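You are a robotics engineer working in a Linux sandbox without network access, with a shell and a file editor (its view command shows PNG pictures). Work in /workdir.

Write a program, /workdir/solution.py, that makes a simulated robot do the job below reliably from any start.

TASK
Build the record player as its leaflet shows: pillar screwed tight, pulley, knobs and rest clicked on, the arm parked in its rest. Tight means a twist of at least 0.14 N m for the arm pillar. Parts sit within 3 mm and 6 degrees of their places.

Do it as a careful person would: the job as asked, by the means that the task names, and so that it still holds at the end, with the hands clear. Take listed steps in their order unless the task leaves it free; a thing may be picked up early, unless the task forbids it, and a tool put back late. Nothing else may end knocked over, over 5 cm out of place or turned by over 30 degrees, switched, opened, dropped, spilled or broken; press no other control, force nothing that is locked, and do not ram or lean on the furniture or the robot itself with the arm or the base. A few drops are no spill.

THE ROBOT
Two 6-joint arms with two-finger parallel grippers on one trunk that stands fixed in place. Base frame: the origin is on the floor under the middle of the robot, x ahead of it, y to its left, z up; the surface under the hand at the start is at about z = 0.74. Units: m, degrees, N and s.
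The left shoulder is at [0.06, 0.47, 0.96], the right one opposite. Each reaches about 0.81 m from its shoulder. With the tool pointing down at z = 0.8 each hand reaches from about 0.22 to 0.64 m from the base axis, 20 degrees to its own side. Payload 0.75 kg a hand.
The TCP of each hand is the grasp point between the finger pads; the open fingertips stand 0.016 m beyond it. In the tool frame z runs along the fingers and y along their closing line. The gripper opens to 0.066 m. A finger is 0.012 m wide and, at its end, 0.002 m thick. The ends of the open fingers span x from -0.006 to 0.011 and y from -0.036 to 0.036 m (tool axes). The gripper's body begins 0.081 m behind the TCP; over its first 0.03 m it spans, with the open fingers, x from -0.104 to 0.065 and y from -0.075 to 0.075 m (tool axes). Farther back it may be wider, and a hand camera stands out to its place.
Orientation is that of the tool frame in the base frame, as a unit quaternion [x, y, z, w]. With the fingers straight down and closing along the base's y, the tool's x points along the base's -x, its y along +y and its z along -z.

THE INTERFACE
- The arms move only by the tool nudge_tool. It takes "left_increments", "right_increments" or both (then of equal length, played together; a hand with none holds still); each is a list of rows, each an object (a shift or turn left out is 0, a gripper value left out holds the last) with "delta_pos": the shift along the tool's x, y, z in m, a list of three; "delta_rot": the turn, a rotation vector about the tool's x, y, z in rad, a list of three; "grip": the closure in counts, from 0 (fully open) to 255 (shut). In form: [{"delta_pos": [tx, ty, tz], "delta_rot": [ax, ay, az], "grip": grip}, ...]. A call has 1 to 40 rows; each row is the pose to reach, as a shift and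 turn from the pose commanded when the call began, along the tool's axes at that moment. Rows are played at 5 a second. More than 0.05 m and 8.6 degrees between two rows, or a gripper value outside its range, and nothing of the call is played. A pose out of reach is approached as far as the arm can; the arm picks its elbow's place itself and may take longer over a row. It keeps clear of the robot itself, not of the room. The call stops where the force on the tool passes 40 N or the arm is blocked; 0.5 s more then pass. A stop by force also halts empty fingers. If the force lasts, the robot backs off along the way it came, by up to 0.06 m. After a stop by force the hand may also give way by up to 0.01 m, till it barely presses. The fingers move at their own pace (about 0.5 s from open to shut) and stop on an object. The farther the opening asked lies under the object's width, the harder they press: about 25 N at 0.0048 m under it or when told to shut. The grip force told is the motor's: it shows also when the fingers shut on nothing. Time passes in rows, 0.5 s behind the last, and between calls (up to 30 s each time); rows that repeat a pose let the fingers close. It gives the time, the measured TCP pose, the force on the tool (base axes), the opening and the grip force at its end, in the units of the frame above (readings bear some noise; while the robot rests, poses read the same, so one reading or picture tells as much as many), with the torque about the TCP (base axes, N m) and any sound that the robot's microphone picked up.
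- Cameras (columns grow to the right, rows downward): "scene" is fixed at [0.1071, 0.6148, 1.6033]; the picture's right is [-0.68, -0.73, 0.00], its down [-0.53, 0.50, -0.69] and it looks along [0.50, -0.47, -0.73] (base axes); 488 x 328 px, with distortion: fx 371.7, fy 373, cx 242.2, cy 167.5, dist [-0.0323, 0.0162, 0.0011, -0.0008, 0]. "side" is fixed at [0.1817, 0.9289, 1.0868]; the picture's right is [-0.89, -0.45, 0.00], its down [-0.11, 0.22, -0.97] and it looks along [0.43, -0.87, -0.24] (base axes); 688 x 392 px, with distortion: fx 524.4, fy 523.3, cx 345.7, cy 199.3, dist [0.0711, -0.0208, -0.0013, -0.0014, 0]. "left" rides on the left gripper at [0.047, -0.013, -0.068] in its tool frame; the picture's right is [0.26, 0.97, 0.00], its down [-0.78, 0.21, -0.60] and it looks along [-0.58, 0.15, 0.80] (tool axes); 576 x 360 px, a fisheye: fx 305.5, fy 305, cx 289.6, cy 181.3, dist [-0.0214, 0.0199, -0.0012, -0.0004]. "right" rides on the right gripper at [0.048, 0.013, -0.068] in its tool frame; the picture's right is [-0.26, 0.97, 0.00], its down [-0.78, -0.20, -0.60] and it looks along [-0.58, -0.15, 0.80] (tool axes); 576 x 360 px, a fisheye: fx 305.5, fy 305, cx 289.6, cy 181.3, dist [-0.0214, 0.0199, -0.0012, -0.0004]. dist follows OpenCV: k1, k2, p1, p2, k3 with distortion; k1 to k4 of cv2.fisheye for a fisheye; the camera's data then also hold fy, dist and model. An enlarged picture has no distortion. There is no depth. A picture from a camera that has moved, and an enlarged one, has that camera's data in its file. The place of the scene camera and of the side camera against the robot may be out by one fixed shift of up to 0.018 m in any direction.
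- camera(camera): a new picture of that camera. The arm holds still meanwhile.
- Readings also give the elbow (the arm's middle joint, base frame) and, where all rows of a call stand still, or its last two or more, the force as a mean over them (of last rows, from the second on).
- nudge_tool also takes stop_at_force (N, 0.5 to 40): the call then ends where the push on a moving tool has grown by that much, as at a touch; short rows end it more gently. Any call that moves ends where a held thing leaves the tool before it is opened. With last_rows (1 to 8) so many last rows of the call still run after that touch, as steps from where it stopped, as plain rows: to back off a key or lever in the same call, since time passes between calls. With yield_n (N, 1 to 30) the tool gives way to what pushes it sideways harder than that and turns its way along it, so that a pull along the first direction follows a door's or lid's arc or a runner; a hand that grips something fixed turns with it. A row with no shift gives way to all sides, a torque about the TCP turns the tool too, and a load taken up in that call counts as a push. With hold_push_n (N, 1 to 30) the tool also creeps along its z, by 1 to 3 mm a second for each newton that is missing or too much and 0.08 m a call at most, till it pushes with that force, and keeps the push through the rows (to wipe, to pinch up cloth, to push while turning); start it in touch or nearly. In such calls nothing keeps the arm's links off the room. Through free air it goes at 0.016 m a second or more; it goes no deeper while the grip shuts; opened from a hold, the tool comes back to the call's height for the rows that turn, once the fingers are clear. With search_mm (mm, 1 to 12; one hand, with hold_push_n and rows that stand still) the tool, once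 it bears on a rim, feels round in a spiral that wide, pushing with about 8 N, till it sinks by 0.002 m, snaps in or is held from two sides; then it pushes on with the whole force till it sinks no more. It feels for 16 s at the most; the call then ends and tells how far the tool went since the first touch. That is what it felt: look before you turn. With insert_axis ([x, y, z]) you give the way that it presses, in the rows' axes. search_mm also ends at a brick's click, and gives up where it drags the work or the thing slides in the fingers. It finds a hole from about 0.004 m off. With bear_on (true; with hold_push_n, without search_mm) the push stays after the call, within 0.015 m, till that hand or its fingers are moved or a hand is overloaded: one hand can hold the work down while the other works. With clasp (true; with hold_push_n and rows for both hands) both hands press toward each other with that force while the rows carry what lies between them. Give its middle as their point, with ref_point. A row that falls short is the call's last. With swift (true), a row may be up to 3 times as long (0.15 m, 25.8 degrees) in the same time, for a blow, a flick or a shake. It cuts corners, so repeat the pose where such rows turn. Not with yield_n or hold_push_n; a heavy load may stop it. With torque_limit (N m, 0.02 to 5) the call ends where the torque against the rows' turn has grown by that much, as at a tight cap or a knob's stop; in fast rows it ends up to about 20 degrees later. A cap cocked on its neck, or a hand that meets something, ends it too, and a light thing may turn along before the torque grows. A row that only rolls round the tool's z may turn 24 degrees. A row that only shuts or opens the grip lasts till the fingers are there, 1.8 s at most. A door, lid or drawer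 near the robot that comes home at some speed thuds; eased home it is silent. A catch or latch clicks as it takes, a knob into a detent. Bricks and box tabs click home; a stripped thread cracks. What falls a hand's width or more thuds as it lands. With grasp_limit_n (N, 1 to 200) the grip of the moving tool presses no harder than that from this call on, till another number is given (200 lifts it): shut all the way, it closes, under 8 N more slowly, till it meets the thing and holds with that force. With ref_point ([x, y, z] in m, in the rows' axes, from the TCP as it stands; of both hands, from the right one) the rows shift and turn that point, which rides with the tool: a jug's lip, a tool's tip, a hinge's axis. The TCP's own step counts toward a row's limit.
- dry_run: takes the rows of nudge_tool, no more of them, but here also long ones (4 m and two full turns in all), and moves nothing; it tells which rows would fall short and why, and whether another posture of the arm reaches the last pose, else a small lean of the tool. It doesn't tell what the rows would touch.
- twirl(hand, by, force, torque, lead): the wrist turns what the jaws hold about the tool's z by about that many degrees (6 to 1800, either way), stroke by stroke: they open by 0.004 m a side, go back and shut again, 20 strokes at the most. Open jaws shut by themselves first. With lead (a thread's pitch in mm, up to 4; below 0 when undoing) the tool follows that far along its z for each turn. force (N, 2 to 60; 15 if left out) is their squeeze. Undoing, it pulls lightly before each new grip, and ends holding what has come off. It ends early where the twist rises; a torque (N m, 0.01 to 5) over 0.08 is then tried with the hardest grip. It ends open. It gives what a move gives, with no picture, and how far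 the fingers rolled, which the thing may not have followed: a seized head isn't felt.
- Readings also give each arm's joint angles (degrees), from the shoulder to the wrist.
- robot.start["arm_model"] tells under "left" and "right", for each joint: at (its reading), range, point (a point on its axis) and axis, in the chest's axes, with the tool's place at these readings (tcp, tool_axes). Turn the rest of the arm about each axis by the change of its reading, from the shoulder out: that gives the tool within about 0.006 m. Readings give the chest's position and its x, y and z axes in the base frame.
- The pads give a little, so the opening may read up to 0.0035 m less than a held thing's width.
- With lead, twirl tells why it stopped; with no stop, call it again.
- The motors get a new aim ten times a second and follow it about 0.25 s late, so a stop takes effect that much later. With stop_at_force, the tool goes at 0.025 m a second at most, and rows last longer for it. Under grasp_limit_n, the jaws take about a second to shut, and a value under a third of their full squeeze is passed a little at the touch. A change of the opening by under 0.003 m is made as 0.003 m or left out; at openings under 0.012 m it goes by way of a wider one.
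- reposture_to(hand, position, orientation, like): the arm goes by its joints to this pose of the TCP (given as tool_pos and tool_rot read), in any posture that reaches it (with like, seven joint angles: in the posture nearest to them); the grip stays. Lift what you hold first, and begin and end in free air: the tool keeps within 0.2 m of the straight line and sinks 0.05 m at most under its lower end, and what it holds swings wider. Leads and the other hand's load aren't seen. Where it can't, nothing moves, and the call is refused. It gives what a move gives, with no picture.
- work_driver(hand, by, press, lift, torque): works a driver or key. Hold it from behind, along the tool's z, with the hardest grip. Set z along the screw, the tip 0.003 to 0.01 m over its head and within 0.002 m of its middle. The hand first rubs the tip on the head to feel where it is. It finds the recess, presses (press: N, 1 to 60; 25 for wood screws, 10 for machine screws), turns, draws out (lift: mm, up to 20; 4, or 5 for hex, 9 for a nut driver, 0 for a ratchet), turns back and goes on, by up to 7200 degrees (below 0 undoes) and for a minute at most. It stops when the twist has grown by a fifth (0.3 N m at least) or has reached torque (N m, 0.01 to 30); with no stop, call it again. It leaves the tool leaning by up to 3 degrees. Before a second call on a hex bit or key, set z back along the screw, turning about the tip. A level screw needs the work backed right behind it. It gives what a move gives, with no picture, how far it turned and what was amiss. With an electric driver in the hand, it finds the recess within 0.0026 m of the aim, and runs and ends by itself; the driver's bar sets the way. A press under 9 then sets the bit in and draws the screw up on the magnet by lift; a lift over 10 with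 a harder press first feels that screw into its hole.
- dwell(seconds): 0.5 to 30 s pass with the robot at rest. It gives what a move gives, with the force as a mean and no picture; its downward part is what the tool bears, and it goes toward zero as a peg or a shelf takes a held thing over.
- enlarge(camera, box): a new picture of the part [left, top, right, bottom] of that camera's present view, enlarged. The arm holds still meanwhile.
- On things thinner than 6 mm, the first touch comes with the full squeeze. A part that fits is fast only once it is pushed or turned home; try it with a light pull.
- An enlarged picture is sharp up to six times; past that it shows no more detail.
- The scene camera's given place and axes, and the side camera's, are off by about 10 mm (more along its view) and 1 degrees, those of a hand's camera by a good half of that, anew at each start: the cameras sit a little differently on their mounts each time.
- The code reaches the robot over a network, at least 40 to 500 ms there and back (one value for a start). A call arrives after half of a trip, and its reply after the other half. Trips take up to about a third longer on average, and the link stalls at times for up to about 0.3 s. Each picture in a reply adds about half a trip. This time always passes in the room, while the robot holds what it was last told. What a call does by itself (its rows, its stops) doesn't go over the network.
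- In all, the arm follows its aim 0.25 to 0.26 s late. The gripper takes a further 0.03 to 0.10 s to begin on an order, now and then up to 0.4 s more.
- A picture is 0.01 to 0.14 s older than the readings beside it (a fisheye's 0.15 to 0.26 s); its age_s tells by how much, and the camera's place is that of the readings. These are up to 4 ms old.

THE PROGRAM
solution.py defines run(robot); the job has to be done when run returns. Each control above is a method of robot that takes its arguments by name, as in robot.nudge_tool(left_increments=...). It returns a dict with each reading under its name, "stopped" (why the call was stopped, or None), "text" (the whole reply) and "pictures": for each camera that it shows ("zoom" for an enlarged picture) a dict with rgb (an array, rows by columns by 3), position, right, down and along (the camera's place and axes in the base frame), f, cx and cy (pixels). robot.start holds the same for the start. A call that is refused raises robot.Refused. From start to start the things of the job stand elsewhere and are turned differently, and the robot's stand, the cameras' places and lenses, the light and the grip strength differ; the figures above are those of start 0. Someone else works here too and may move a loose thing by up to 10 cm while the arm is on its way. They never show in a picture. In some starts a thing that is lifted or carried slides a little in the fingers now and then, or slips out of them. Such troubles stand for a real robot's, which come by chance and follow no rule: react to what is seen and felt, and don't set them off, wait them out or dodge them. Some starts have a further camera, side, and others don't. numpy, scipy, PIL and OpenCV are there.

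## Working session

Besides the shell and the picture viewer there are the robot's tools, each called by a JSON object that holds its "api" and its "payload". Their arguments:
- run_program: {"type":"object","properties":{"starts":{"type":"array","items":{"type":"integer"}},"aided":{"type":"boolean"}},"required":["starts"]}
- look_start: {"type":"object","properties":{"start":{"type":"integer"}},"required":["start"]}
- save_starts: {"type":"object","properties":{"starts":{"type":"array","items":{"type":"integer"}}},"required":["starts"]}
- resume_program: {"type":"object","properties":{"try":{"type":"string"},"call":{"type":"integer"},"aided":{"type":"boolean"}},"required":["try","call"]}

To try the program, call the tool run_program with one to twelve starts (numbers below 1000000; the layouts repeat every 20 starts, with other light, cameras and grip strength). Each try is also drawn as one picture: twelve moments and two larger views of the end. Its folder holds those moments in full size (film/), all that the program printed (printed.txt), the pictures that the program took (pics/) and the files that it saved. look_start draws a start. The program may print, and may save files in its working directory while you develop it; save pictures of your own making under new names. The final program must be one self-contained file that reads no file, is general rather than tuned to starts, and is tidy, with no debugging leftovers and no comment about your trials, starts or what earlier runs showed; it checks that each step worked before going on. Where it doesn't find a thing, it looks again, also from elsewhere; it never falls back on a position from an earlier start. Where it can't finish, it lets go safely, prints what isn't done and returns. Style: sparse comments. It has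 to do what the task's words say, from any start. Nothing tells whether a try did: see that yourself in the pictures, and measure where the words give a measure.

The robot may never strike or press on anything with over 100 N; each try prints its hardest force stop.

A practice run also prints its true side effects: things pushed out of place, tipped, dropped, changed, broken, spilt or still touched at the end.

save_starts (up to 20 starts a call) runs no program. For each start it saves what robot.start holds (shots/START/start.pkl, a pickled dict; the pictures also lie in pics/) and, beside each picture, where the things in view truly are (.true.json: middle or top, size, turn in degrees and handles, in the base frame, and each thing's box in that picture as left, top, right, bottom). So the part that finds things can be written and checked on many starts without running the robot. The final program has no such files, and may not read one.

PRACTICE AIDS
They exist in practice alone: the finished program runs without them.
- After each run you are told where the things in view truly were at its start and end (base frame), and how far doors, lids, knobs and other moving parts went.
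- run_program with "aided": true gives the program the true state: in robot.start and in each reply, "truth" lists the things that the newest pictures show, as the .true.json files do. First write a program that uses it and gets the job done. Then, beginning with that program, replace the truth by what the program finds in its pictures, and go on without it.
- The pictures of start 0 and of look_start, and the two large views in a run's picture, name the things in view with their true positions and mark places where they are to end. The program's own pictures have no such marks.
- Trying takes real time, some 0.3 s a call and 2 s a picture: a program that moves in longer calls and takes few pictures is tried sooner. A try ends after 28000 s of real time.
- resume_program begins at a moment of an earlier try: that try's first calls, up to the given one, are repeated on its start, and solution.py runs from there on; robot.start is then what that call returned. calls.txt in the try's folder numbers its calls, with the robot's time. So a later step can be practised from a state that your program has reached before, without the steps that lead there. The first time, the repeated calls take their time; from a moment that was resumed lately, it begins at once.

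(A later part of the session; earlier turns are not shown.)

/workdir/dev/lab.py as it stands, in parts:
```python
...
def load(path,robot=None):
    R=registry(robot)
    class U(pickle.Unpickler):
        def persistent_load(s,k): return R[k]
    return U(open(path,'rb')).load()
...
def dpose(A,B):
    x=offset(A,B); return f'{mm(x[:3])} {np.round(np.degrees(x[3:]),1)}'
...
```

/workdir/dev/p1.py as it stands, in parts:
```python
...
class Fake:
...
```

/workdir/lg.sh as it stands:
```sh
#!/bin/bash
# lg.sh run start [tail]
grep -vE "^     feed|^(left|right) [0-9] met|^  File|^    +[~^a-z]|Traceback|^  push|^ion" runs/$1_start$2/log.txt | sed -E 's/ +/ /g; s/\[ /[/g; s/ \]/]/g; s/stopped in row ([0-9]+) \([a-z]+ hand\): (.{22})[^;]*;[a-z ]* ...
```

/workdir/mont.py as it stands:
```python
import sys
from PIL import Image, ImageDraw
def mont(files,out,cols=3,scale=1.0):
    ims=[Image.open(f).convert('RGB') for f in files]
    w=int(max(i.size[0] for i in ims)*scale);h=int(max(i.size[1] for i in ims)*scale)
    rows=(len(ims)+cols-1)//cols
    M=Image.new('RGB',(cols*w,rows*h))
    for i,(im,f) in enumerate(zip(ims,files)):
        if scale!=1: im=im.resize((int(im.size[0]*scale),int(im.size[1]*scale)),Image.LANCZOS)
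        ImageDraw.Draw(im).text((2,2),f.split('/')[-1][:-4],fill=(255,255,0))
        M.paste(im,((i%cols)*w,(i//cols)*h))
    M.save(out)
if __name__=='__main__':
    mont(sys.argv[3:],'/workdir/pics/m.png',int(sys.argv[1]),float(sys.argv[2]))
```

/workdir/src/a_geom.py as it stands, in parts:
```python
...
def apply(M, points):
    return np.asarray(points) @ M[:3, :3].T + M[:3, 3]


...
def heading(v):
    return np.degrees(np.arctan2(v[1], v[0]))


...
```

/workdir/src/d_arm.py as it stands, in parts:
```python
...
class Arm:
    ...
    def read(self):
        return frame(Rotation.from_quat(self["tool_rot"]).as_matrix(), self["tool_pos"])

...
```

```bash
cd /workdir && ./lg.sh 029 101 2000 | awk '/STEP 3/{p=1} p' | head -150 | cut -c1-190 | grep -vE "^ push|^ fed|stroke|^aim|^plinth met"
```

```text
== CK STEP 3 knob call 393 t 870 cpu 131 mem 554
locate platter 0.84 [-0.3 -0.4 0.3] [-0.3 0.3 0.] [85, 86]
plan platter left goal cost 1.0 3.8 0.0 w38/46 tilt 52 53
pregrasp met 0.69 [1.3 -0.8 0.2] [-0.6 0.3 0.] 87
at grasp True [-0.8 -0.7 1.4] [-0.7 0.4 0.2]
held met 0.84 [0.4 -0. 0.1] [0.1 -0.7 -0.2] w 0.0372 88
== CK picked call 410 t 903 cpu 133 mem 554
 resync [33.6 8.6 20.6] [-0.7 3.1 -0.]
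!! TROUBLE 4 stopped in row 4 (left hand): the arm was blocked; the commanded pose is now the measured one call 415 e_room.py", line 29, in ensure
== CK trouble call 415 t 914 cpu 133 mem 554
find plinth met 0.17 [180.8 -9.6 2.1] [-3.5 0.3 0.2] 89
find plinth met 0.18 [175.3 -8.4 -4.5] [-0.1 0.8 0.7] 90
find plinth met 0.44 [20.1 -13.5 13.1] [1.7 -3.1 -1.1] 91
find plinth met 0.20 [178.3 -8.7 -0.8] [-6.7 -1.2 0.2] 92
find plinth met 0.28 [47. -2.6 -14.3] [-2.2 6.2 2.6] 93
find plinth met 0.35 [27.8 -9.1 -10.6] [-4.1 0. 0.2] 94
find plinth met 0.50 [12.1 -8.8 -0.7] [-0.5 1.5 0.2] 95
locate platter 0.83 [0.7 11.4 0.7] [4.3 -23.8 141.7] [96, 97]
plan platter right goal cost 0.0 0.0 0.0 w38/46 tilt 6 2
pregrasp met 0.85 [-0.4 0.1 0.4] [0.1 0.1 -0.] 98
at grasp True [-0.7 0. 0.6] [-0.1 0. -0.1]
held met 0.92 [-0.4 -0.6 0.4] [0.3 -0.2 -0.1] w 0.0372 99
== CK picked call 451 t 986 cpu 143 mem 554
held met 0.91 [-0. -0. 0.1] [0. -0. -0.] w 0.0372 100
== CK entered call 467 t 1008 cpu 143 mem 554
locate platter 0.84 [0.4 0.7 0.1] [0.9 0.3 -131.6] [104, 105]
find plinth met 0.16 [148.7 7.8 15.7] [11.2 2.7 -173.9] 107
find plinth met 0.26 [141.6 -0.4 0.] [0.6 -6.6 -179.8] 108
find plinth met 0.14 [155.3 19.4 25.1] [-1.1 -1.1 9.1] 109
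find plinth met 0.62 [0.9 -3.2 0.] [-0. -2.6 0.2] 110
SEAT platter short 0.4 beside 1.2 2.2 deg [-1.5 1. 0.4]
== CK STEP 4 platter call 491 t 1050 cpu 149 mem 554
locate pillar 0.78 [-0.6 -0.8 -0.2] [-0.1 -0. -0.] [111, 112]
plan pillar right goal cost 0.0 0.0 0.0 w22/30 tilt 1 1
pregrasp met 0.84 [0.6 1. 0.1] [0.7 0.1 0.] 113
at grasp True [0.8 -1.1 0.4] [0. -0.3 0.]
held met 0.72 [-0.8 -0.6 -0.6] [1. 1.9 0.7] w 0.0205 114
== CK picked call 508 t 1082 cpu 152 mem 554
held met 0.77 [-0.7 -0.2 0.1] [-1.2 2.6 0.2] w 0.0203 115
== CK entered call 524 t 1105 cpu 153 mem 554
 stop STOP r27 the torque grew by the by 99.5 h -1.3 T [0.06 -0.1 -0.26]
 stop STOP r3 the torque grew by the by 3.1 h -1.3 T [0.04 -0.09 -0.23]
locate pillar 0.74 [0.1 -1.3 -0.5] [-1.1 -1.2 -14.9] [119, 120]
SEAT pillar short -1.1 beside 1.4 0.6 deg [-1.6 -0.4 -1.1]
== CK STEP 5 pillar call 570 t 1242 cpu 156 mem 554
locate arm rest 0.77 [-0.4 -0.6 -1.4] [-0.1 0.3 -0.2] [122, 123]
plan arm rest right stage [0.438 -0.264 0.756] z90 cost 3.7 1.4 5.0 w14/29 tilt 29 30
pregrasp met 0.89 [-0.8 -0.7 0.1] [-0.1 0. 0.5] 124
at grasp True [0.7 -0. 0.2] [0.8 -1.9 0.1]
held met 0.74 [-1.6 -0. -0.5] [-0.1 0.7 0.4] w 0.0135 125
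held met 0.80 [-0.6 -0.2 0.7] [-1.3 -0.4 0.4] w 0.0135 126
== CK staged call 600 t 1302 cpu 162 mem 1189
locate arm rest 0.81 [-1.6 0.9 2.5] [-1.5 0. -180.] [127, 128]
plan arm rest right stage [0.52 -0.33 0.75] z0 cost 0.7 1.3 1.5 w14/22 tilt 37 53
pregrasp met 0.92 [0.5 0.4 -0.1] [0.5 0.3 -4.6] 129
at grasp True [0.7 0.3 -0.] [0.7 1. -0.1]
held met 0.87 [0.4 -0.5 -0.7] [-0.6 -0.9 0.8] w 0.013 130
held met 0.83 [0.4 0.1 -0.5] [0.5 -0.8 0.] w 0.013 131
== CK staged call 628 t 1349 cpu 166 mem 1189
locate arm rest 0.66 [-1. 0.3 -2.6] [0.5 -0.2 -0.5] [132, 133]
plan arm rest right goal cost 0.0 0.0 0.0 w14/22 tilt 1 2
pregrasp met 0.65 [0.3 -0.1 0.1] [-0.1 -0.5 -0.5] 134
at grasp True [1.5 0.4 1.1] [0.1 0. -0.3]
held met 0.72 [-0.7 -0.3 0.3] [-0.5 0.5 -0.2] w 0.013 135
== CK picked call 645 t 1381 cpu 169 mem 1189
held met 0.77 [-0.5 -0.1 0.7] [0.1 -0.4 0.1] w 0.0127 136
 stirred left 8.1 side [-1.6 -2.5 -0.] ang 0.9 F [1.2 1.3 5.6] T [-0.11 -0.02 -0.02] w 0.0127 660
 stirred left 8.3 side [-3.1 -2.8 -0.1] ang 0.8 F [-0.4 -0.6 5.7] T [0.07 -0.01 -0.02] w 0.0127 661
 stirred left 8.2 side [-2.9 -0.7 -0.1] ang 0.4 F [1.7 0.6 8.1] T [-0.09 0.05 0.01] w 0.0127 670
 stirred left 8.3 side [-2.8 -1.4 -0.1] ang 0.4 F [0.7 -1.1 5.4] T [0.13 -0.05 0.] w 0.0127 671
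 stirred left 4.5 side [-0.1 -0.7 -0.] ang 0.3 F [1.3 1.6 0.4] T [-0.11 0.03 -0.03] w 0.0127 680
== CK entered call 680 t 1445 cpu 169 mem 1189
== CK STEP 6 arm rest call 691 t 1462 cpu 170 mem 1189
locate tone arm 0.58 [-0.7 0.6 0.1] [-0.7 -0.1 -0.3] [140, 141]
plan tone arm right stage [0.467 0.102 0.761] z90 cost 1.6 3.1 9.9 w8/16 tilt 29 30
pregrasp met 0.85 [0.1 0.2 -0.2] [0.2 0.3 0.3] 142
at grasp True [0.2 -0.8 -0.5] [1.6 -0.4 -0.1]
held met 0.88 [-0. 0.2 0.2] [-1.5 -0.2 -2.] w 0.0065 143
held met 0.79 [-0.2 0.2 0.4] [-0.4 3.6 -0.8] w 0.0065 144
== CK staged call 722 t 1524 cpu 179 mem 1189
locate tone arm 0.59 [0.6 1.9 0.3] [-2.3 -0.3 1.1] [145, 146]
plan tone arm left stage [0.479 0.15 0.761] z90 cost 0.9 0.8 6.6 w8/16 tilt 4 4
pregrasp met 0.82 [-1.1 -0.2 -0.2] [0. 0.8 0.5] 147
at grasp True [0.3 0.1 -0.6] [0.2 -0.1 -0.]
held met 0.82 [-0.7 0.2 -0.7] [0.4 1. -0.2] w 0.0065 148
!! TROUBLE 7 STOP r5 the held thing left th call 741 e_room.py", line 29, in ensure
== CK trouble call 741 t 1571 cpu 187 mem 1189
find plinth met 0.68 [0.1 1.4 -0.2] [-0.5 0.4 -0.] 149
locate tone arm 0.13 [-3.5 -1.3 19.3] [-6.2 176.5 2.2] [150, 151]
!! TROUBLE 7 the tone arm is no longer there call 749 _eyes.py", line 229, in locate
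== CK trouble call 749 t 1590 cpu 196 mem 1189
find plinth met 0.69 [0.2 -0.1 0.2] [0. -0.1 0.] 152
pale [(' arm', np.float32(0.62), 2), (' arm', np.float32(0.62), 2)]
 found tone arm [510.3 121.3 763.4] tilt 176 0.62 153
locate tone arm 0.60 [-0.4 0.1 -1.7] [0. -0.9 -0.1] [154, 155]
pale [(' arm', np.float32(0.62), 2), (' arm', np.float32(0.62), 2)]
pale [(' arm', np.float32(0.68), 2), (' arm', np.float32(0.66), 2)]
 found tone arm [510.1 121.2 764.] tilt 176 0.68 156
locate tone arm 0.60 [-0.1 -0.3 -0.7] [0.3 -0.4 -0.4] [157, 158]
pale [(' arm', np.float32(0.68), 2), (' arm', np.float32(0.66), 2)]
pale [(' arm', np.float32(0.68), 2), (' arm', np.float32(0.65), 2), (' arm', np.float32(0.48), 1)]
 found tone arm [510.2 121.6 764.3] tilt 177 0.68 159
locate tone arm 0.59 [-0.2 0.2 -0.6] [0.2 -0.2 -0.2] [160, 161]
pale [(' arm', np.float32(0.68), 2), (' arm', np.float32(0.65), 2), (' arm', np.float32(0.48), 1)]
pale [(' arm', np.float32(0.66), 2), (' arm', np.float32(0.65), 2), (' arm', np.float32(0.47), 2), (' arm', np.float32(0.45), 1), (' arm', np.float32(0.42), 1)]
pale [(' arm', np.float32(0.67), 2), (' arm', np.float32(0.61), 1)]
pale [(' arm', np.float32(0.54), 1), (' arm', np.float32(0.51), 2)]
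pale [(' arm', np.float32(0.54), 1), (' arm', np.float32(0.51), 2)]
pale [(' arm', np.float32(0.55), 2), (' arm', np.float32(0.51), 2), (' arm', np.float32(0.45), 1)]
pale [(' arm', np.float32(0.55), 2), (' arm', np.float32(0.51), 2), (' arm', np.float32(0.45), 1)]
locate tone arm 0.11 [-0.4 -2.1 -0.] [-4. 5.6 0.8] [162, 163]
!! TROUBLE 7 the tone arm is no longer there call 870 _eyes.py", line 229, in locate
== CK trouble call 870 t 1972 cpu 315 mem 1189
find plinth met 0.73 [-0.7 -1. -0.1] [0.6 0.1 -0.1] 164
pale []
pale [(' arm', np.float32(0.63), 1), (' arm', np.float32(0.6), 2)]
pale [(' arm', np.float32(0.63), 2), (' arm', np.float32(0.63), 2), (' arm', np.float32(0.46), 1)]
pale [(' arm', np.float32(0.59), 2), (' arm', np.float32(0.59), 2), (' arm', np.float32(0.46), 1)]
pale [(' arm', np.float32(0.65), 2), (' arm', np.float32(0.62), 1), (' arm', np.float32(0.41), 1)]
pale [(' arm', np.float32(0.65), 2), (' arm', np.float32(0.62), 1), (' arm', np.float32(0.41), 1)]
pale [(' arm', np.float32(0.61), 2), (' arm', np.float32(0.61), 2), (' arm', np.float32(0.47), 1), (' arm', np.float32(0.41), 1)]
pale [(' arm', np.float32(0.61), 2), (' arm', np.float32(0.61), 2), (' arm', np.float32(0.5), 1), (' arm', np.float32(0.47), 1), (' arm', np.float32(0.41), 1)]
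pale [(' arm', np.float32(0.61), 2), (' arm', np.float32(0.61), 2), (' arm', np.float32(0.47), 1), (' arm', np.float32(0.41), 1)]
locate tone arm 0.10 [0.1 -0.8 -0.1] [-0.2 2.6 0.4] [165, 166]
!! TROUBLE 7 the tone arm is no longer there call 978 _eyes.py", line 229, in locate
== CK trouble call 978 t 2281 cpu 391 mem 1189
```

```bash
cd /workdir && cat dev/q6.py; cat dev/p1.py | head -70; python dev/q6.py runs/029_start117/ck_104.pkl 0; cp pics/m.png pics/a.png 2>/dev/null; ls pics
```

```text
exec(open('/workdir/dev/p1.py').read().split("if __name__")[0])
def top(b,extra=()):
    R=b.relief(); h=np.clip((R.height-0.735)/0.09,0,1); im=cv2.applyColorMap(np.uint8(h*255),cv2.COLORMAP_TURBO)[:,:,::-1].copy()
    P=lambda p:tuple(int(v) for v in ((np.array(p[:2])-R.LOW)/R.CELL)[::-1])
    for a in b.arms:
        for r in (0.56,0.61,0.7): cv2.circle(im,P(a.shoulder),int(r*1000),(255,255,255),1)
    for t in b.things: cv2.circle(im,P(t.middle),3,(255,0,255),-1)
    for M in extra: cv2.polylines(im,[np.array([P(apply(M,(x,y,0))) for x,y in((.125,.095),(.125,-.095),(-.125,-.095),(-.125,.095))])],True,(255,255,0),1)
    return im[100:750,250:1350][::-1,::-1]
if __name__=='__main__':
    b=load(sys.argv[1],Fake()); i=int(sys.argv[2])
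    print('hardship',b.hardship(b.plinth,i),b.distances(b.plinth,WORKPLACES[:,1]).min(0))
    P=b.best_pulls(i,[])
    for p in P[:8]: print('%.1f'%p.gain,mm(p.handle.point),mm(p.path[-1][:2,3]-p.path[0][:2,3]),[t.part.name for t in p.blockers],p.climbs,'%.1f'%b.hardship(p.path[-1],i),b.hold_for(p.handle,p.path[:8]) is not None)
    sheet([top(b,[p.path[-1] for p in P[:1]])],1,0.7)
exec(open('/workdir/dev/lab.py').read())
NAMES={'motor pulley':PULLEY,'idler wheel':IDLER,'control knob':KNOB,'turntable platter':PLATTER,'arm pillar':PILLAR,'arm rest':REST,'tone arm':TONE_ARM,'balance weight':WEIGHT,'pickup head':HEAD}
class Fake:
    def __init__(s): s.start=pickle.load(open('/workdir/shots/0/start.pkl','rb'))
def seed(b,n):
    b.things=[]; b.board=None
    for t in layout(n):
        if t['name']=='player plinth': b.plinth=frame(turn(EZ,t['yaw']),(*t['centre'][:2],PLATE))
        if t['name']=='green work board': b.board=frame(turn(EZ,t['yaw']),(*t['centre'][:2],BOARD_TOP))
        if t['name'] in NAMES:
            p=NAMES[t['name']]; R=turn(EZ,t['yaw'])@turn(EY if p is TONE_ARM and t['tilt']>45 else EX,t['tilt'])
            b.things.append(Thing(p,frame(R,t['centre']-R@p.middle)))
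    if b.board is None: b.board=frame(turn(EZ,-90),(*([t for t in b.things if t.part is WEIGHT][0].middle[:2]+(-0.03,0.35)),BOARD_TOP))
def bench():
    r=Fake(); R=dict(r.start); return Bench([Arm(r,k,R) for k in('left','right')])
if __name__=='__main__':
    b=bench(); print([(p.name,len(p.grasps)) for p in PARTS]); out=[]
    def L(*a): out.append(' '.join(map(str,a[2:])))
    for n in map(int,sys.argv[1:]):
        seed(b,n); print('---',n)
        for part,seat in STEPS:
            t=[t for t in b.things if t.part is part and t.seat is None][0]; out.clear(); t0=time.process_time()
            try:
                for i in range(5):
                    m=b.plan(t,b.host(part)@seat); t.pose=m.end
                    if m.final: break
            except Trouble as e: out.append(str(e))
            t.pose=b.host(part)@seat; t.seat=inv(b.plinth)@t.pose; print(part.name,'%.0fs'%(time.process_time()-t0),' | '.join(out))
hardship 39.27370549200073 [0.625 0.644 0.534 0.642 0.636 0.76  0.713 0.76  0.795 0.675]
9.8 [ 80.3 -22.1   0. ] [-212.6   75.6] ['arm rest', 'tone arm'] True 6.5 False
9.3 [ 80.3 -22.1   0. ] [-191.4  140.4] ['pillar', 'arm rest', 'tone arm'] True 2.0 False
7.2 [ 80.3 -22.1   0. ] [-229.6  117.9] ['pillar', 'arm rest', 'tone arm'] True 2.2 False
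3.0 [ 80.3 -22.1   0. ] [-83.4  12. ] ['arm rest', 'tone arm'] True 18.3 False
-5.3 [ 80.3 -22.1   0. ] [-26.2  -2.1] ['tone arm'] True 30.0 False
-5.7 [-104.8  -75.8    0. ] [ 3.8 12.1] [] False 44.0 True
-6.2 [ 80.3 -22.1   0. ] [-93.  109.1] ['pillar', 'arm rest', 'tone arm'] True 20.6 False
-6.3 [-71.   46.6   2. ] [17.2 -7.4] [] False 44.7 True
a.png
leaf_m.png
m.png
m1.png
m_15,0.42,1.5.png
m_30,0.577,0.8.png
m_a.png
m_b.png
p.png
pillar.png
rest.png
scenes.png
```

View /workdir/pics/m.png

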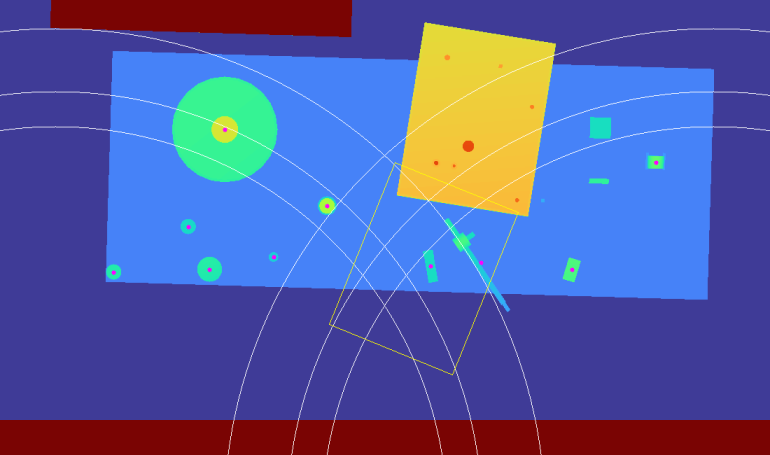

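```bash
cd /workdir && cat src/c_shapes.py | sed -n 1,175p
```

```text
ALONG_Y = frame(turn(EX, -90))
MOTOR, IDLER_PIN, BEARING = (-71.0, 20.8), (-71.0, 46.6), (-39.8, 5.0)
KNOB_SHAFTS, STUD, PEG = [(-104.8, -75.8), (30.1, -75.8)], (80.3, 55.0), (80.3, -22.1)


def at(x, y, z=0):
    return frame(None, (x, y, z))


def rim(x, y, pitch):
    s = Shape(pitch)
    s.outline([(-x, y, 0), (x, y, 0), (x, -y, 0), (-x, -y, 0)])
    return s


def plinth_shape():
    s = Shape(0.9).add(rim(122, 92, 2.7), np.eye(4))

    def pin(place, r, foot, top, chamfer):
        s.lathe([(r, foot), (r, top - chamfer), (r - chamfer, top)], "pale", at(*place))

    s.block((-125, 125), (-95, 95), (-39, -1.5), "brown", edges=False)
    s.block((-122, 122), (-92, 92), (-1.5, 0), "cream", edges=False)
    s.lathe([(4.9, 0), (4.9, 1.9)], "black", at(*MOTOR))
    s.lathe([(6, 0), (6, 1.9)], "pale", at(*IDLER_PIN))
    s.lathe([(8.2, 0), (8.2, 3.45), (8.2, 16.3)], "brass", at(*BEARING))
    s.ring(6.3, 16.3, at(*BEARING))
    pin(MOTOR, 2, 1.9, 12.3, 0.7)
    pin(IDLER_PIN, 3, 1.9, 16.3, 0.8)
    for shaft in KNOB_SHAFTS:
        pin(shaft, 3, 0, 10.6, 0.8)
    pin(STUD, 4, 0, 10.2, 1)
    s.block((-2.55, 2.55), (-2.55, 2.55), (0, 8), "pale", at(*PEG))
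    return s


def board_shape():
    """The green board with its holders: a block, a bar, a peg and two rails."""
    s = Shape(1.5)
    s.block((-430, 430), (-165, 165), (-10, 0), "green", edges=False)
    for x, y, a, b, height in ((270, 76, 15, 15, 14), (270, 0, 14, 3.6, 19), (191, -30, 2.6, 2.6, 6), (338, 31, 2, 12, 3), (362, 31, 2, 12, 3)):
        s.block((x - a, x + a), (y - b, y + b), (0, height), "wood")
    return s


def box_shape(x, y, z, paint=None):
    s = Shape()
    s.block(x, y, z, paint, edges=False)
    return s


def bored(s, r, height, top=None):
    s.ring(r, 0, facing=-1)
    s.ring(top or r, height, facing=1)
    return s


def pulley_shape():
    s = Shape(0.8)
    s.lathe([(6.5, 0), (6.92, 0.4), (6.92, 13.6), (6.5, 14)], "brass", rings=(1, 2))
    return bored(s, 3.02, 14)


def idler_shape():
    s = Shape(1.2)
    s.lathe([(17, 0.2), (17.75, 0.9), (17.75, 10.1), (17, 10.8)], "red", rings=(1, 2))
    s.lathe([(13.4, 0), (13.4, 0.2)], "pale", rings=(0,))
    s.lathe([(13.4, 10.8), (13.4, 11)], "pale", rings=(1,))
    return bored(s, 4.2, 11)


def knob_shape():
    s = Shape(1)
    s.lathe([(11, 0), (11, 10)], "pale")
    s.lathe([(10.95, 10), (10.95, 14.9), (9.45, 16.5)], "brass", rings=(1, 2))
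    s.ring(4.2, 0, facing=-1)
    return s


def platter_shape():
    s = Shape(4)
    s.lathe([(75.5, 0), (75.5, 21.2)], "pale")
    s.lathe([(72, 21.2), (72, 22.1)], "brown", rings=(1,))
    s.lathe([(19.1, 22.1), (19.1, 36.9), (16, 40.1)], "pale", pitch=1.5)
    return s


def pillar_shape():
    s = Shape(1)
    s.lathe([(13.5, 0), (13.5, 13.4)], "black")
    s.lathe([(11.05, 13.4), (11.05, 17.9), (11.05, 32)], "black", rings=(1, 2))
    return bored(s, 4.4, 32, 5.4)


def rest_shape():
    s = Shape(1)
    s.block((-6.75, 6.75), (-6.75, 6.75), (0, 8.9), "black")
    s.block((-6.75, 6.75), (-6.75, 6.75), (8.9, 36.8), "black")
    for side in (1, -1):
        s.block((side * 5.6, side * 6.9), (-7.2, 7.2), (36.8, 46), "black", edges=False)
        s.outline([(side * 6.8, y, z) for y, z in ((-7.2, 36.8), (7.2, 36.8), (7.2, 46), (-7.2, 46))])
    s.ring(3.3, 0, facing=-1)
    return s


def tone_arm_shape():
    s = Shape(1.5)
    axis = shifted(ALONG_Y, (0, 0, 9.2))
    s.lathe([(11, 0), (11, 18), (10.2, 18.8)], "pale", rings=(0, 1))
    s.lathe([(2.8, -12.2), (3.75, -11.2), (3.75, 0)], "pale", rings=(1, 2))
    s.lathe([(4, -106.4), (4, -10)], "pale", axis, (0,))
    s.lathe([(4, 10), (4, 38.6), (3, 39.6)], "pale", axis, (1,))
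    s.block((-2.7, 2.7), (-119.4, -106.4), (6.5, 11.9), "black", pitch=1)
    return s


def weight_shape():
    s = Shape(1)
    s.lathe([(11.2, 0), (11.65, 0.4), (11.65, 17.6), (11.2, 18)], "brass", rings=(1, 2))
    return bored(s, 5.4, 18)


def head_shape():
    s = Shape(1)
    s.block((-8.9, 8.9), (-32, 0), (-7.15, 6.35), "red")
    s.block((-7.5, 7.5), (-29.2, -5.4), (-11.6, -7.15), "brass")
    s.outline([(-3.2, 0, -3.2), (3.2, 0, -3.2), (3.2, 0, 3.2), (-3.2, 0, 3.2)])
    for x in (-5, 5):
        s.ring(1.5, 6.75, at(x, -22.6), facing=1)
    return s


def finger_point(side, width, x, z, outer=False):
    return x, side * (width / MM / 2 + (1.75 + 0.425 * (16 - z) if outer else 0.096 * (16 - z))), z


def finger_edges(width):
    s = Shape(1.2)
    for side in (1, -1):
        def p(*where):
            return finger_point(side, width, *where)
        s.line(p(8.6, 16), p(-1.4, 16), pitch=0.8)
        s.line(p(8.6, 16), p(16.2, -24))
        s.line(p(-1.4, 16), p(-19, -34))
        s.line(p(8.6, 16, True), p(15.4, -20, True))
        s.line(p(2.4, -1.6), p(7, -25.6), pitch=2)
        s.line(p(2.4, -1.6), p(-8.2, -31.6), pitch=2)
    return s


def finger_solids(width):
    """Each finger as its tapering end and its root."""
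    solids = []
    for side in (1, -1):
        tip = [finger_point(side, width, x, 16, outer) for x in (8.6, -1.4) for outer in (False, True)]
        knee = [finger_point(side, width, x, -28, outer) for x in (17, -17) for outer in (False, True)]
        root = [(x, side * (width / MM / 2 + y), z) for x, z in ((26, -42), (26, -58), (-27, -56), (20, -81), (-20, -81)) for y in (5, 24)]
        solids += [Solid(np.array(tip + knee) * MM), Solid(np.array(knee + root) * MM)]
    return solids


def finger_cloud(width):
    """Points on the two fingers' ends, close enough together to catch a pin."""
    points = [finger_point(side, width, x, z, outer) for side in (1, -1) for z in (16, 12, 8, 4, 0, -5, -10, -16) for outer in (False, True)
              for x in np.linspace(-1.4 - 0.353 * (16 - z), 8.6 + 0.19 * (16 - z), 4)]
    return np.array(points) * MM


def body_cloud(width):
    """Coarser points on the rest of the hand: finger roots, rail, cameras and wrist."""
    half = width / MM / 2
    roots = [(x, side * (half + y), z) for side in (1, -1) for z, xs, ys in ((-26, (-16, 0, 16), (4, 19)), (-40, (-21, 2, 25), (5, 23)), (-57, (-27, 0, 26), (7, 24))) for x in xs for y in ys]
    boxes = [((-20, 0, 20), np.linspace(-75, 75, 11), (-81, -105)), ((38, 52, 66), (-25, -12, 0, 12, 25), (-72, -96)),
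             ((-104, -85, -66, -45), (-30, -15, 0, 15, 30), (-95,)), ((-104,), (-30, 0, 30), (-115, -135)), ((-35, 0, 35), (-30, 0, 30), (-140, -180, -220))]
    return np.array(roots + [p for box in boxes for p in itertools.product(*box)], float) * MM
```

```bash
cd /workdir && ls runs/029_start112/*.pkl | tr '\n' ' ' | sed 's/runs.029_start112.//g'; cat > dev/q14.py <<'E'
exec(open('/workdir/dev/q6.py').read().split("if __name__=='__main__':\n    b=load")[0])
import glob,re
d=sys.argv[1]; ims=[]
for f in sorted(glob.glob(d+'/ck_*.pkl'),key=lambda f:int(re.findall(r'ck_(\d+)',f)[0]))[:int(sys.argv[2])]:
    b=load(f,Fake()); P=apply(b.plinth,FEET); off=(np.abs(apply(inv(b.board),P)[:,:2])-(0.43,0.165)).max(-1)
    print(f[-10:],dpose(np.eye(4),b.plinth),'board',mm(b.board[:2,3]),'%.1f'%heading(b.board[:3,0]),'feet off',mm(off))
E
python dev/q14.py runs/029_start112 10;  python dev/q14.py runs/029_start117 4; ls runs/029_start112/film
```

```text
ck_106.pkl ck_122.pkl ck_142.pkl ck_161.pkl ck_182.pkl ck_199.pkl ck_204.pkl ck_227.pkl ck_243.pkl ck_255.pkl ck_272.pkl ck_288.pkl ck_303.pkl ck_331.pkl ck_354.pkl ck_370.pkl ck_382.pkl ck_410.pkl ck_432.pkl ck_448.pkl ck_457.pkl ck_475.pkl ck_490.pkl ck_504.pkl ck_521.pkl ck_535.pkl ck_57.pkl ck_581.pkl ck_609.pkl ck_639.pkl ck_656.pkl ck_694.pkl ck_703.pkl ck_719.pkl ck_734.pkl ck_74.pkl ck_748.pkl ck_765.pkl ck_779.pkl ck_802.pkl ck_819.pkl ck_835.pkl ck_850.pkl ck_90.pkl /ck_57.pkl [ 665.4 -134.2  791.9] [ 0.2  1.7 -5.2] board [537.6 -65.4] -96.2 feet off [-134.2 -136.7   75.7   73.2]
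/ck_74.pkl [ 619.4 -161.5  793.4] [ -0.1   1.6 -19.4] board [537.6 -65.4] -96.2 feet off [-137.4 -158.3   11.7   46. ]
/ck_90.pkl [ 607.  -152.9  794.9] [ -0.1   0.4 -18.1] board [537.6 -65.4] -96.2 feet off [-125.3 -156.2    0.8   31.7]
ck_106.pkl [ 590.4 -141.4  794.8] [ -0.1   0.4 -18. ] board [537.6 -65.4] -96.2 feet off [-107.6 -138.3  -16.9   13.8]
ck_122.pkl [ 589.7 -142.2  794.7] [ -0.1   0.4 -18.5] board [537.6 -65.4] -96.2 feet off [-106.5 -138.5  -18.3   13.7]
ck_142.pkl [ 565.7 -149.8  794.8] [  0.    0.3 -27.6] board [537.6 -65.4] -96.2 feet off [ -76.9 -131.6  -57.5   -2.8]
ck_161.pkl [ 511.9 -100.8  794.8] [  0.1   0.3 -14.9] board [537.6 -65.4] -96.2 feet off [-28.2 -50.8 -94.2 -71.6]
ck_182.pkl [ 423.4 -101.3  793.2] [  0.   -0.9 -10.5] board [537.6 -65.4] -96.2 feet off [  55.    43.7 -154.4 -164.3]
ck_199.pkl [ 406.5 -121.7  793. ] [-0.1 -1.  -3.5] board [537.6 -65.4] -96.2 feet off [  60.6   67.7 -149.1 -142.1]
ck_204.pkl [ 406.5 -121.7  793. ] [-0.1 -1.  -3.5] board [537.6 -65.4] -96.2 feet off [  60.6   67.7 -149.1 -142.1]
/ck_71.pkl [ 672.4 -128.5  791.6] [-0.   1.4  1.7] board [548.9 -36.2] -91.7 feet off [-139.  -148.1   70.5   61.5]
/ck_87.pkl [ 641.9 -113.3  792.2] [ -0.3   1.3 -17.1] board [548.9 -36.2] -91.7 feet off [-139.2 -151.    11.6   51.4]
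ck_104.pkl [ 629.  -131.   792.4] [-0.2  1.2 -9.2] board [548.9 -36.2] -91.7 feet off [-134.1 -153.6   12.3   31.7]
ck_134.pkl [ 629.  -131.   792.4] [-0.2  1.2 -9.2] board [548.9 -36.2] -91.7 feet off [-134.1 -153.6   12.3   31.7]
00_0s.png
01_39s.png
02_84s.png
03_175s.png
04_252s.png
05_349s.png
06_435s.png
07_604s.png
08_830s.png
09_1029s.png
10_1209s.png
11_1381s.png
```

View /workdir/runs/029_start112/film.png

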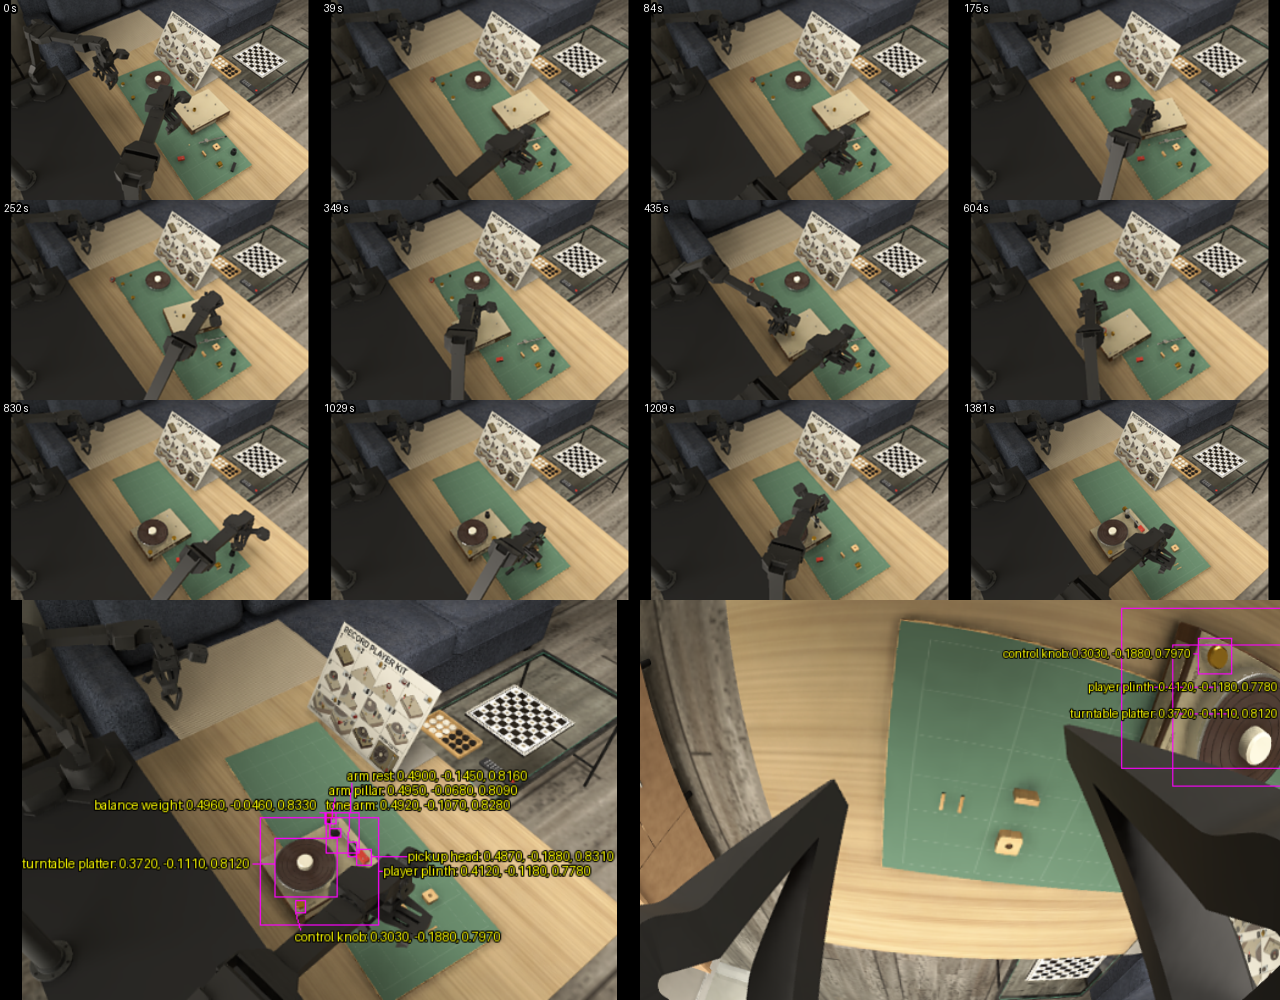

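```bash
cd /workdir/runs/029_start101 && python ../../mont.py 4 0.55 v_140.jpg v_141.jpg v_143.jpg v_145.jpg v_147.jpg v_148.jpg v_154.jpg v_155.jpg; grep -A14 -E "^--- (739|740|741) " texts.txt | grep -E "^---|left_(tool_pos|force|width|gripper)|stopp|heard" | cut -c1-150; cd /workdir; ./lg.sh 029 101 14
```

```text
--- 739 nudge_tool {'left_increments': 11}
left_tool_pos: [0.4886, 0.1143, 0.7956]
left_force: [0.1, -0.3, -2.5]
left_width: 0.0065
left_gripper_force: 33.2
--- 740 enlarge {'camera': 'left', 'box': [130, 0, 488, 358]}
--- 741 nudge_tool {'left_increments': 20}
left_tool_pos: [0.4905, 0.114, 0.8241]
left_force: [3.8, -2.8, 0.5]
left_width: 0.0
left_gripper_force: 25.4
pregrasp met 0.86 [0.4 -0.1 -0.7] [0.1 0.2 -0.1] 189
at grasp True [1.4 -1.7 0.2] [-0.1 -0.2 0.1]
held met 0.90 [1.1 -0. 0.3] [0.4 0.3 0.1] w 0.0065 190
held met 0.87 [0. 0. -0.] [0.2 0.1 -0.1] w 0.0065 191
== CK staged call 1557 t 3923 cpu 798 mem 1189
locate tone arm 0.59 [-0.2 -0.4 -0.7] [0. -0.7 0.6] [192, 193]
plan tone arm left stage [0.363 -0.13 0.822] z1 cost 1.8 1.9 1.8 w8/16 tilt 45 47
pregrasp met 0.83 [-0.3 -0.7 -0.] [-0.2 -0.8 -0.4] 194
at grasp True [-1. -0.6 -0.1] [-0.4 -0.2 -0.1]
held met 0.87 [-0.7 -0.1 0.1] [-0.6 -1.7 0.6] w 0.0065 195
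!! TROUBLE 7 STOP r6 the held thing left th call 1576 e_room.py", line 29, in ensure
== CK trouble call 1576 t 3970 cpu 807 mem 1189
TRUTH {'player plinth': [([0.456, -0.106, 0.778], 161.0, 1)], 'idler wheel': [([0.508, -0.173, 0.8], -55.0, 1)], 'turntable platter': [([0.492, -0.123, 0.814], 43.0, 1)],
END ['tone arm', 'balance weight', 'pickup head'] t 3978.1 cpu 807.525402337
```

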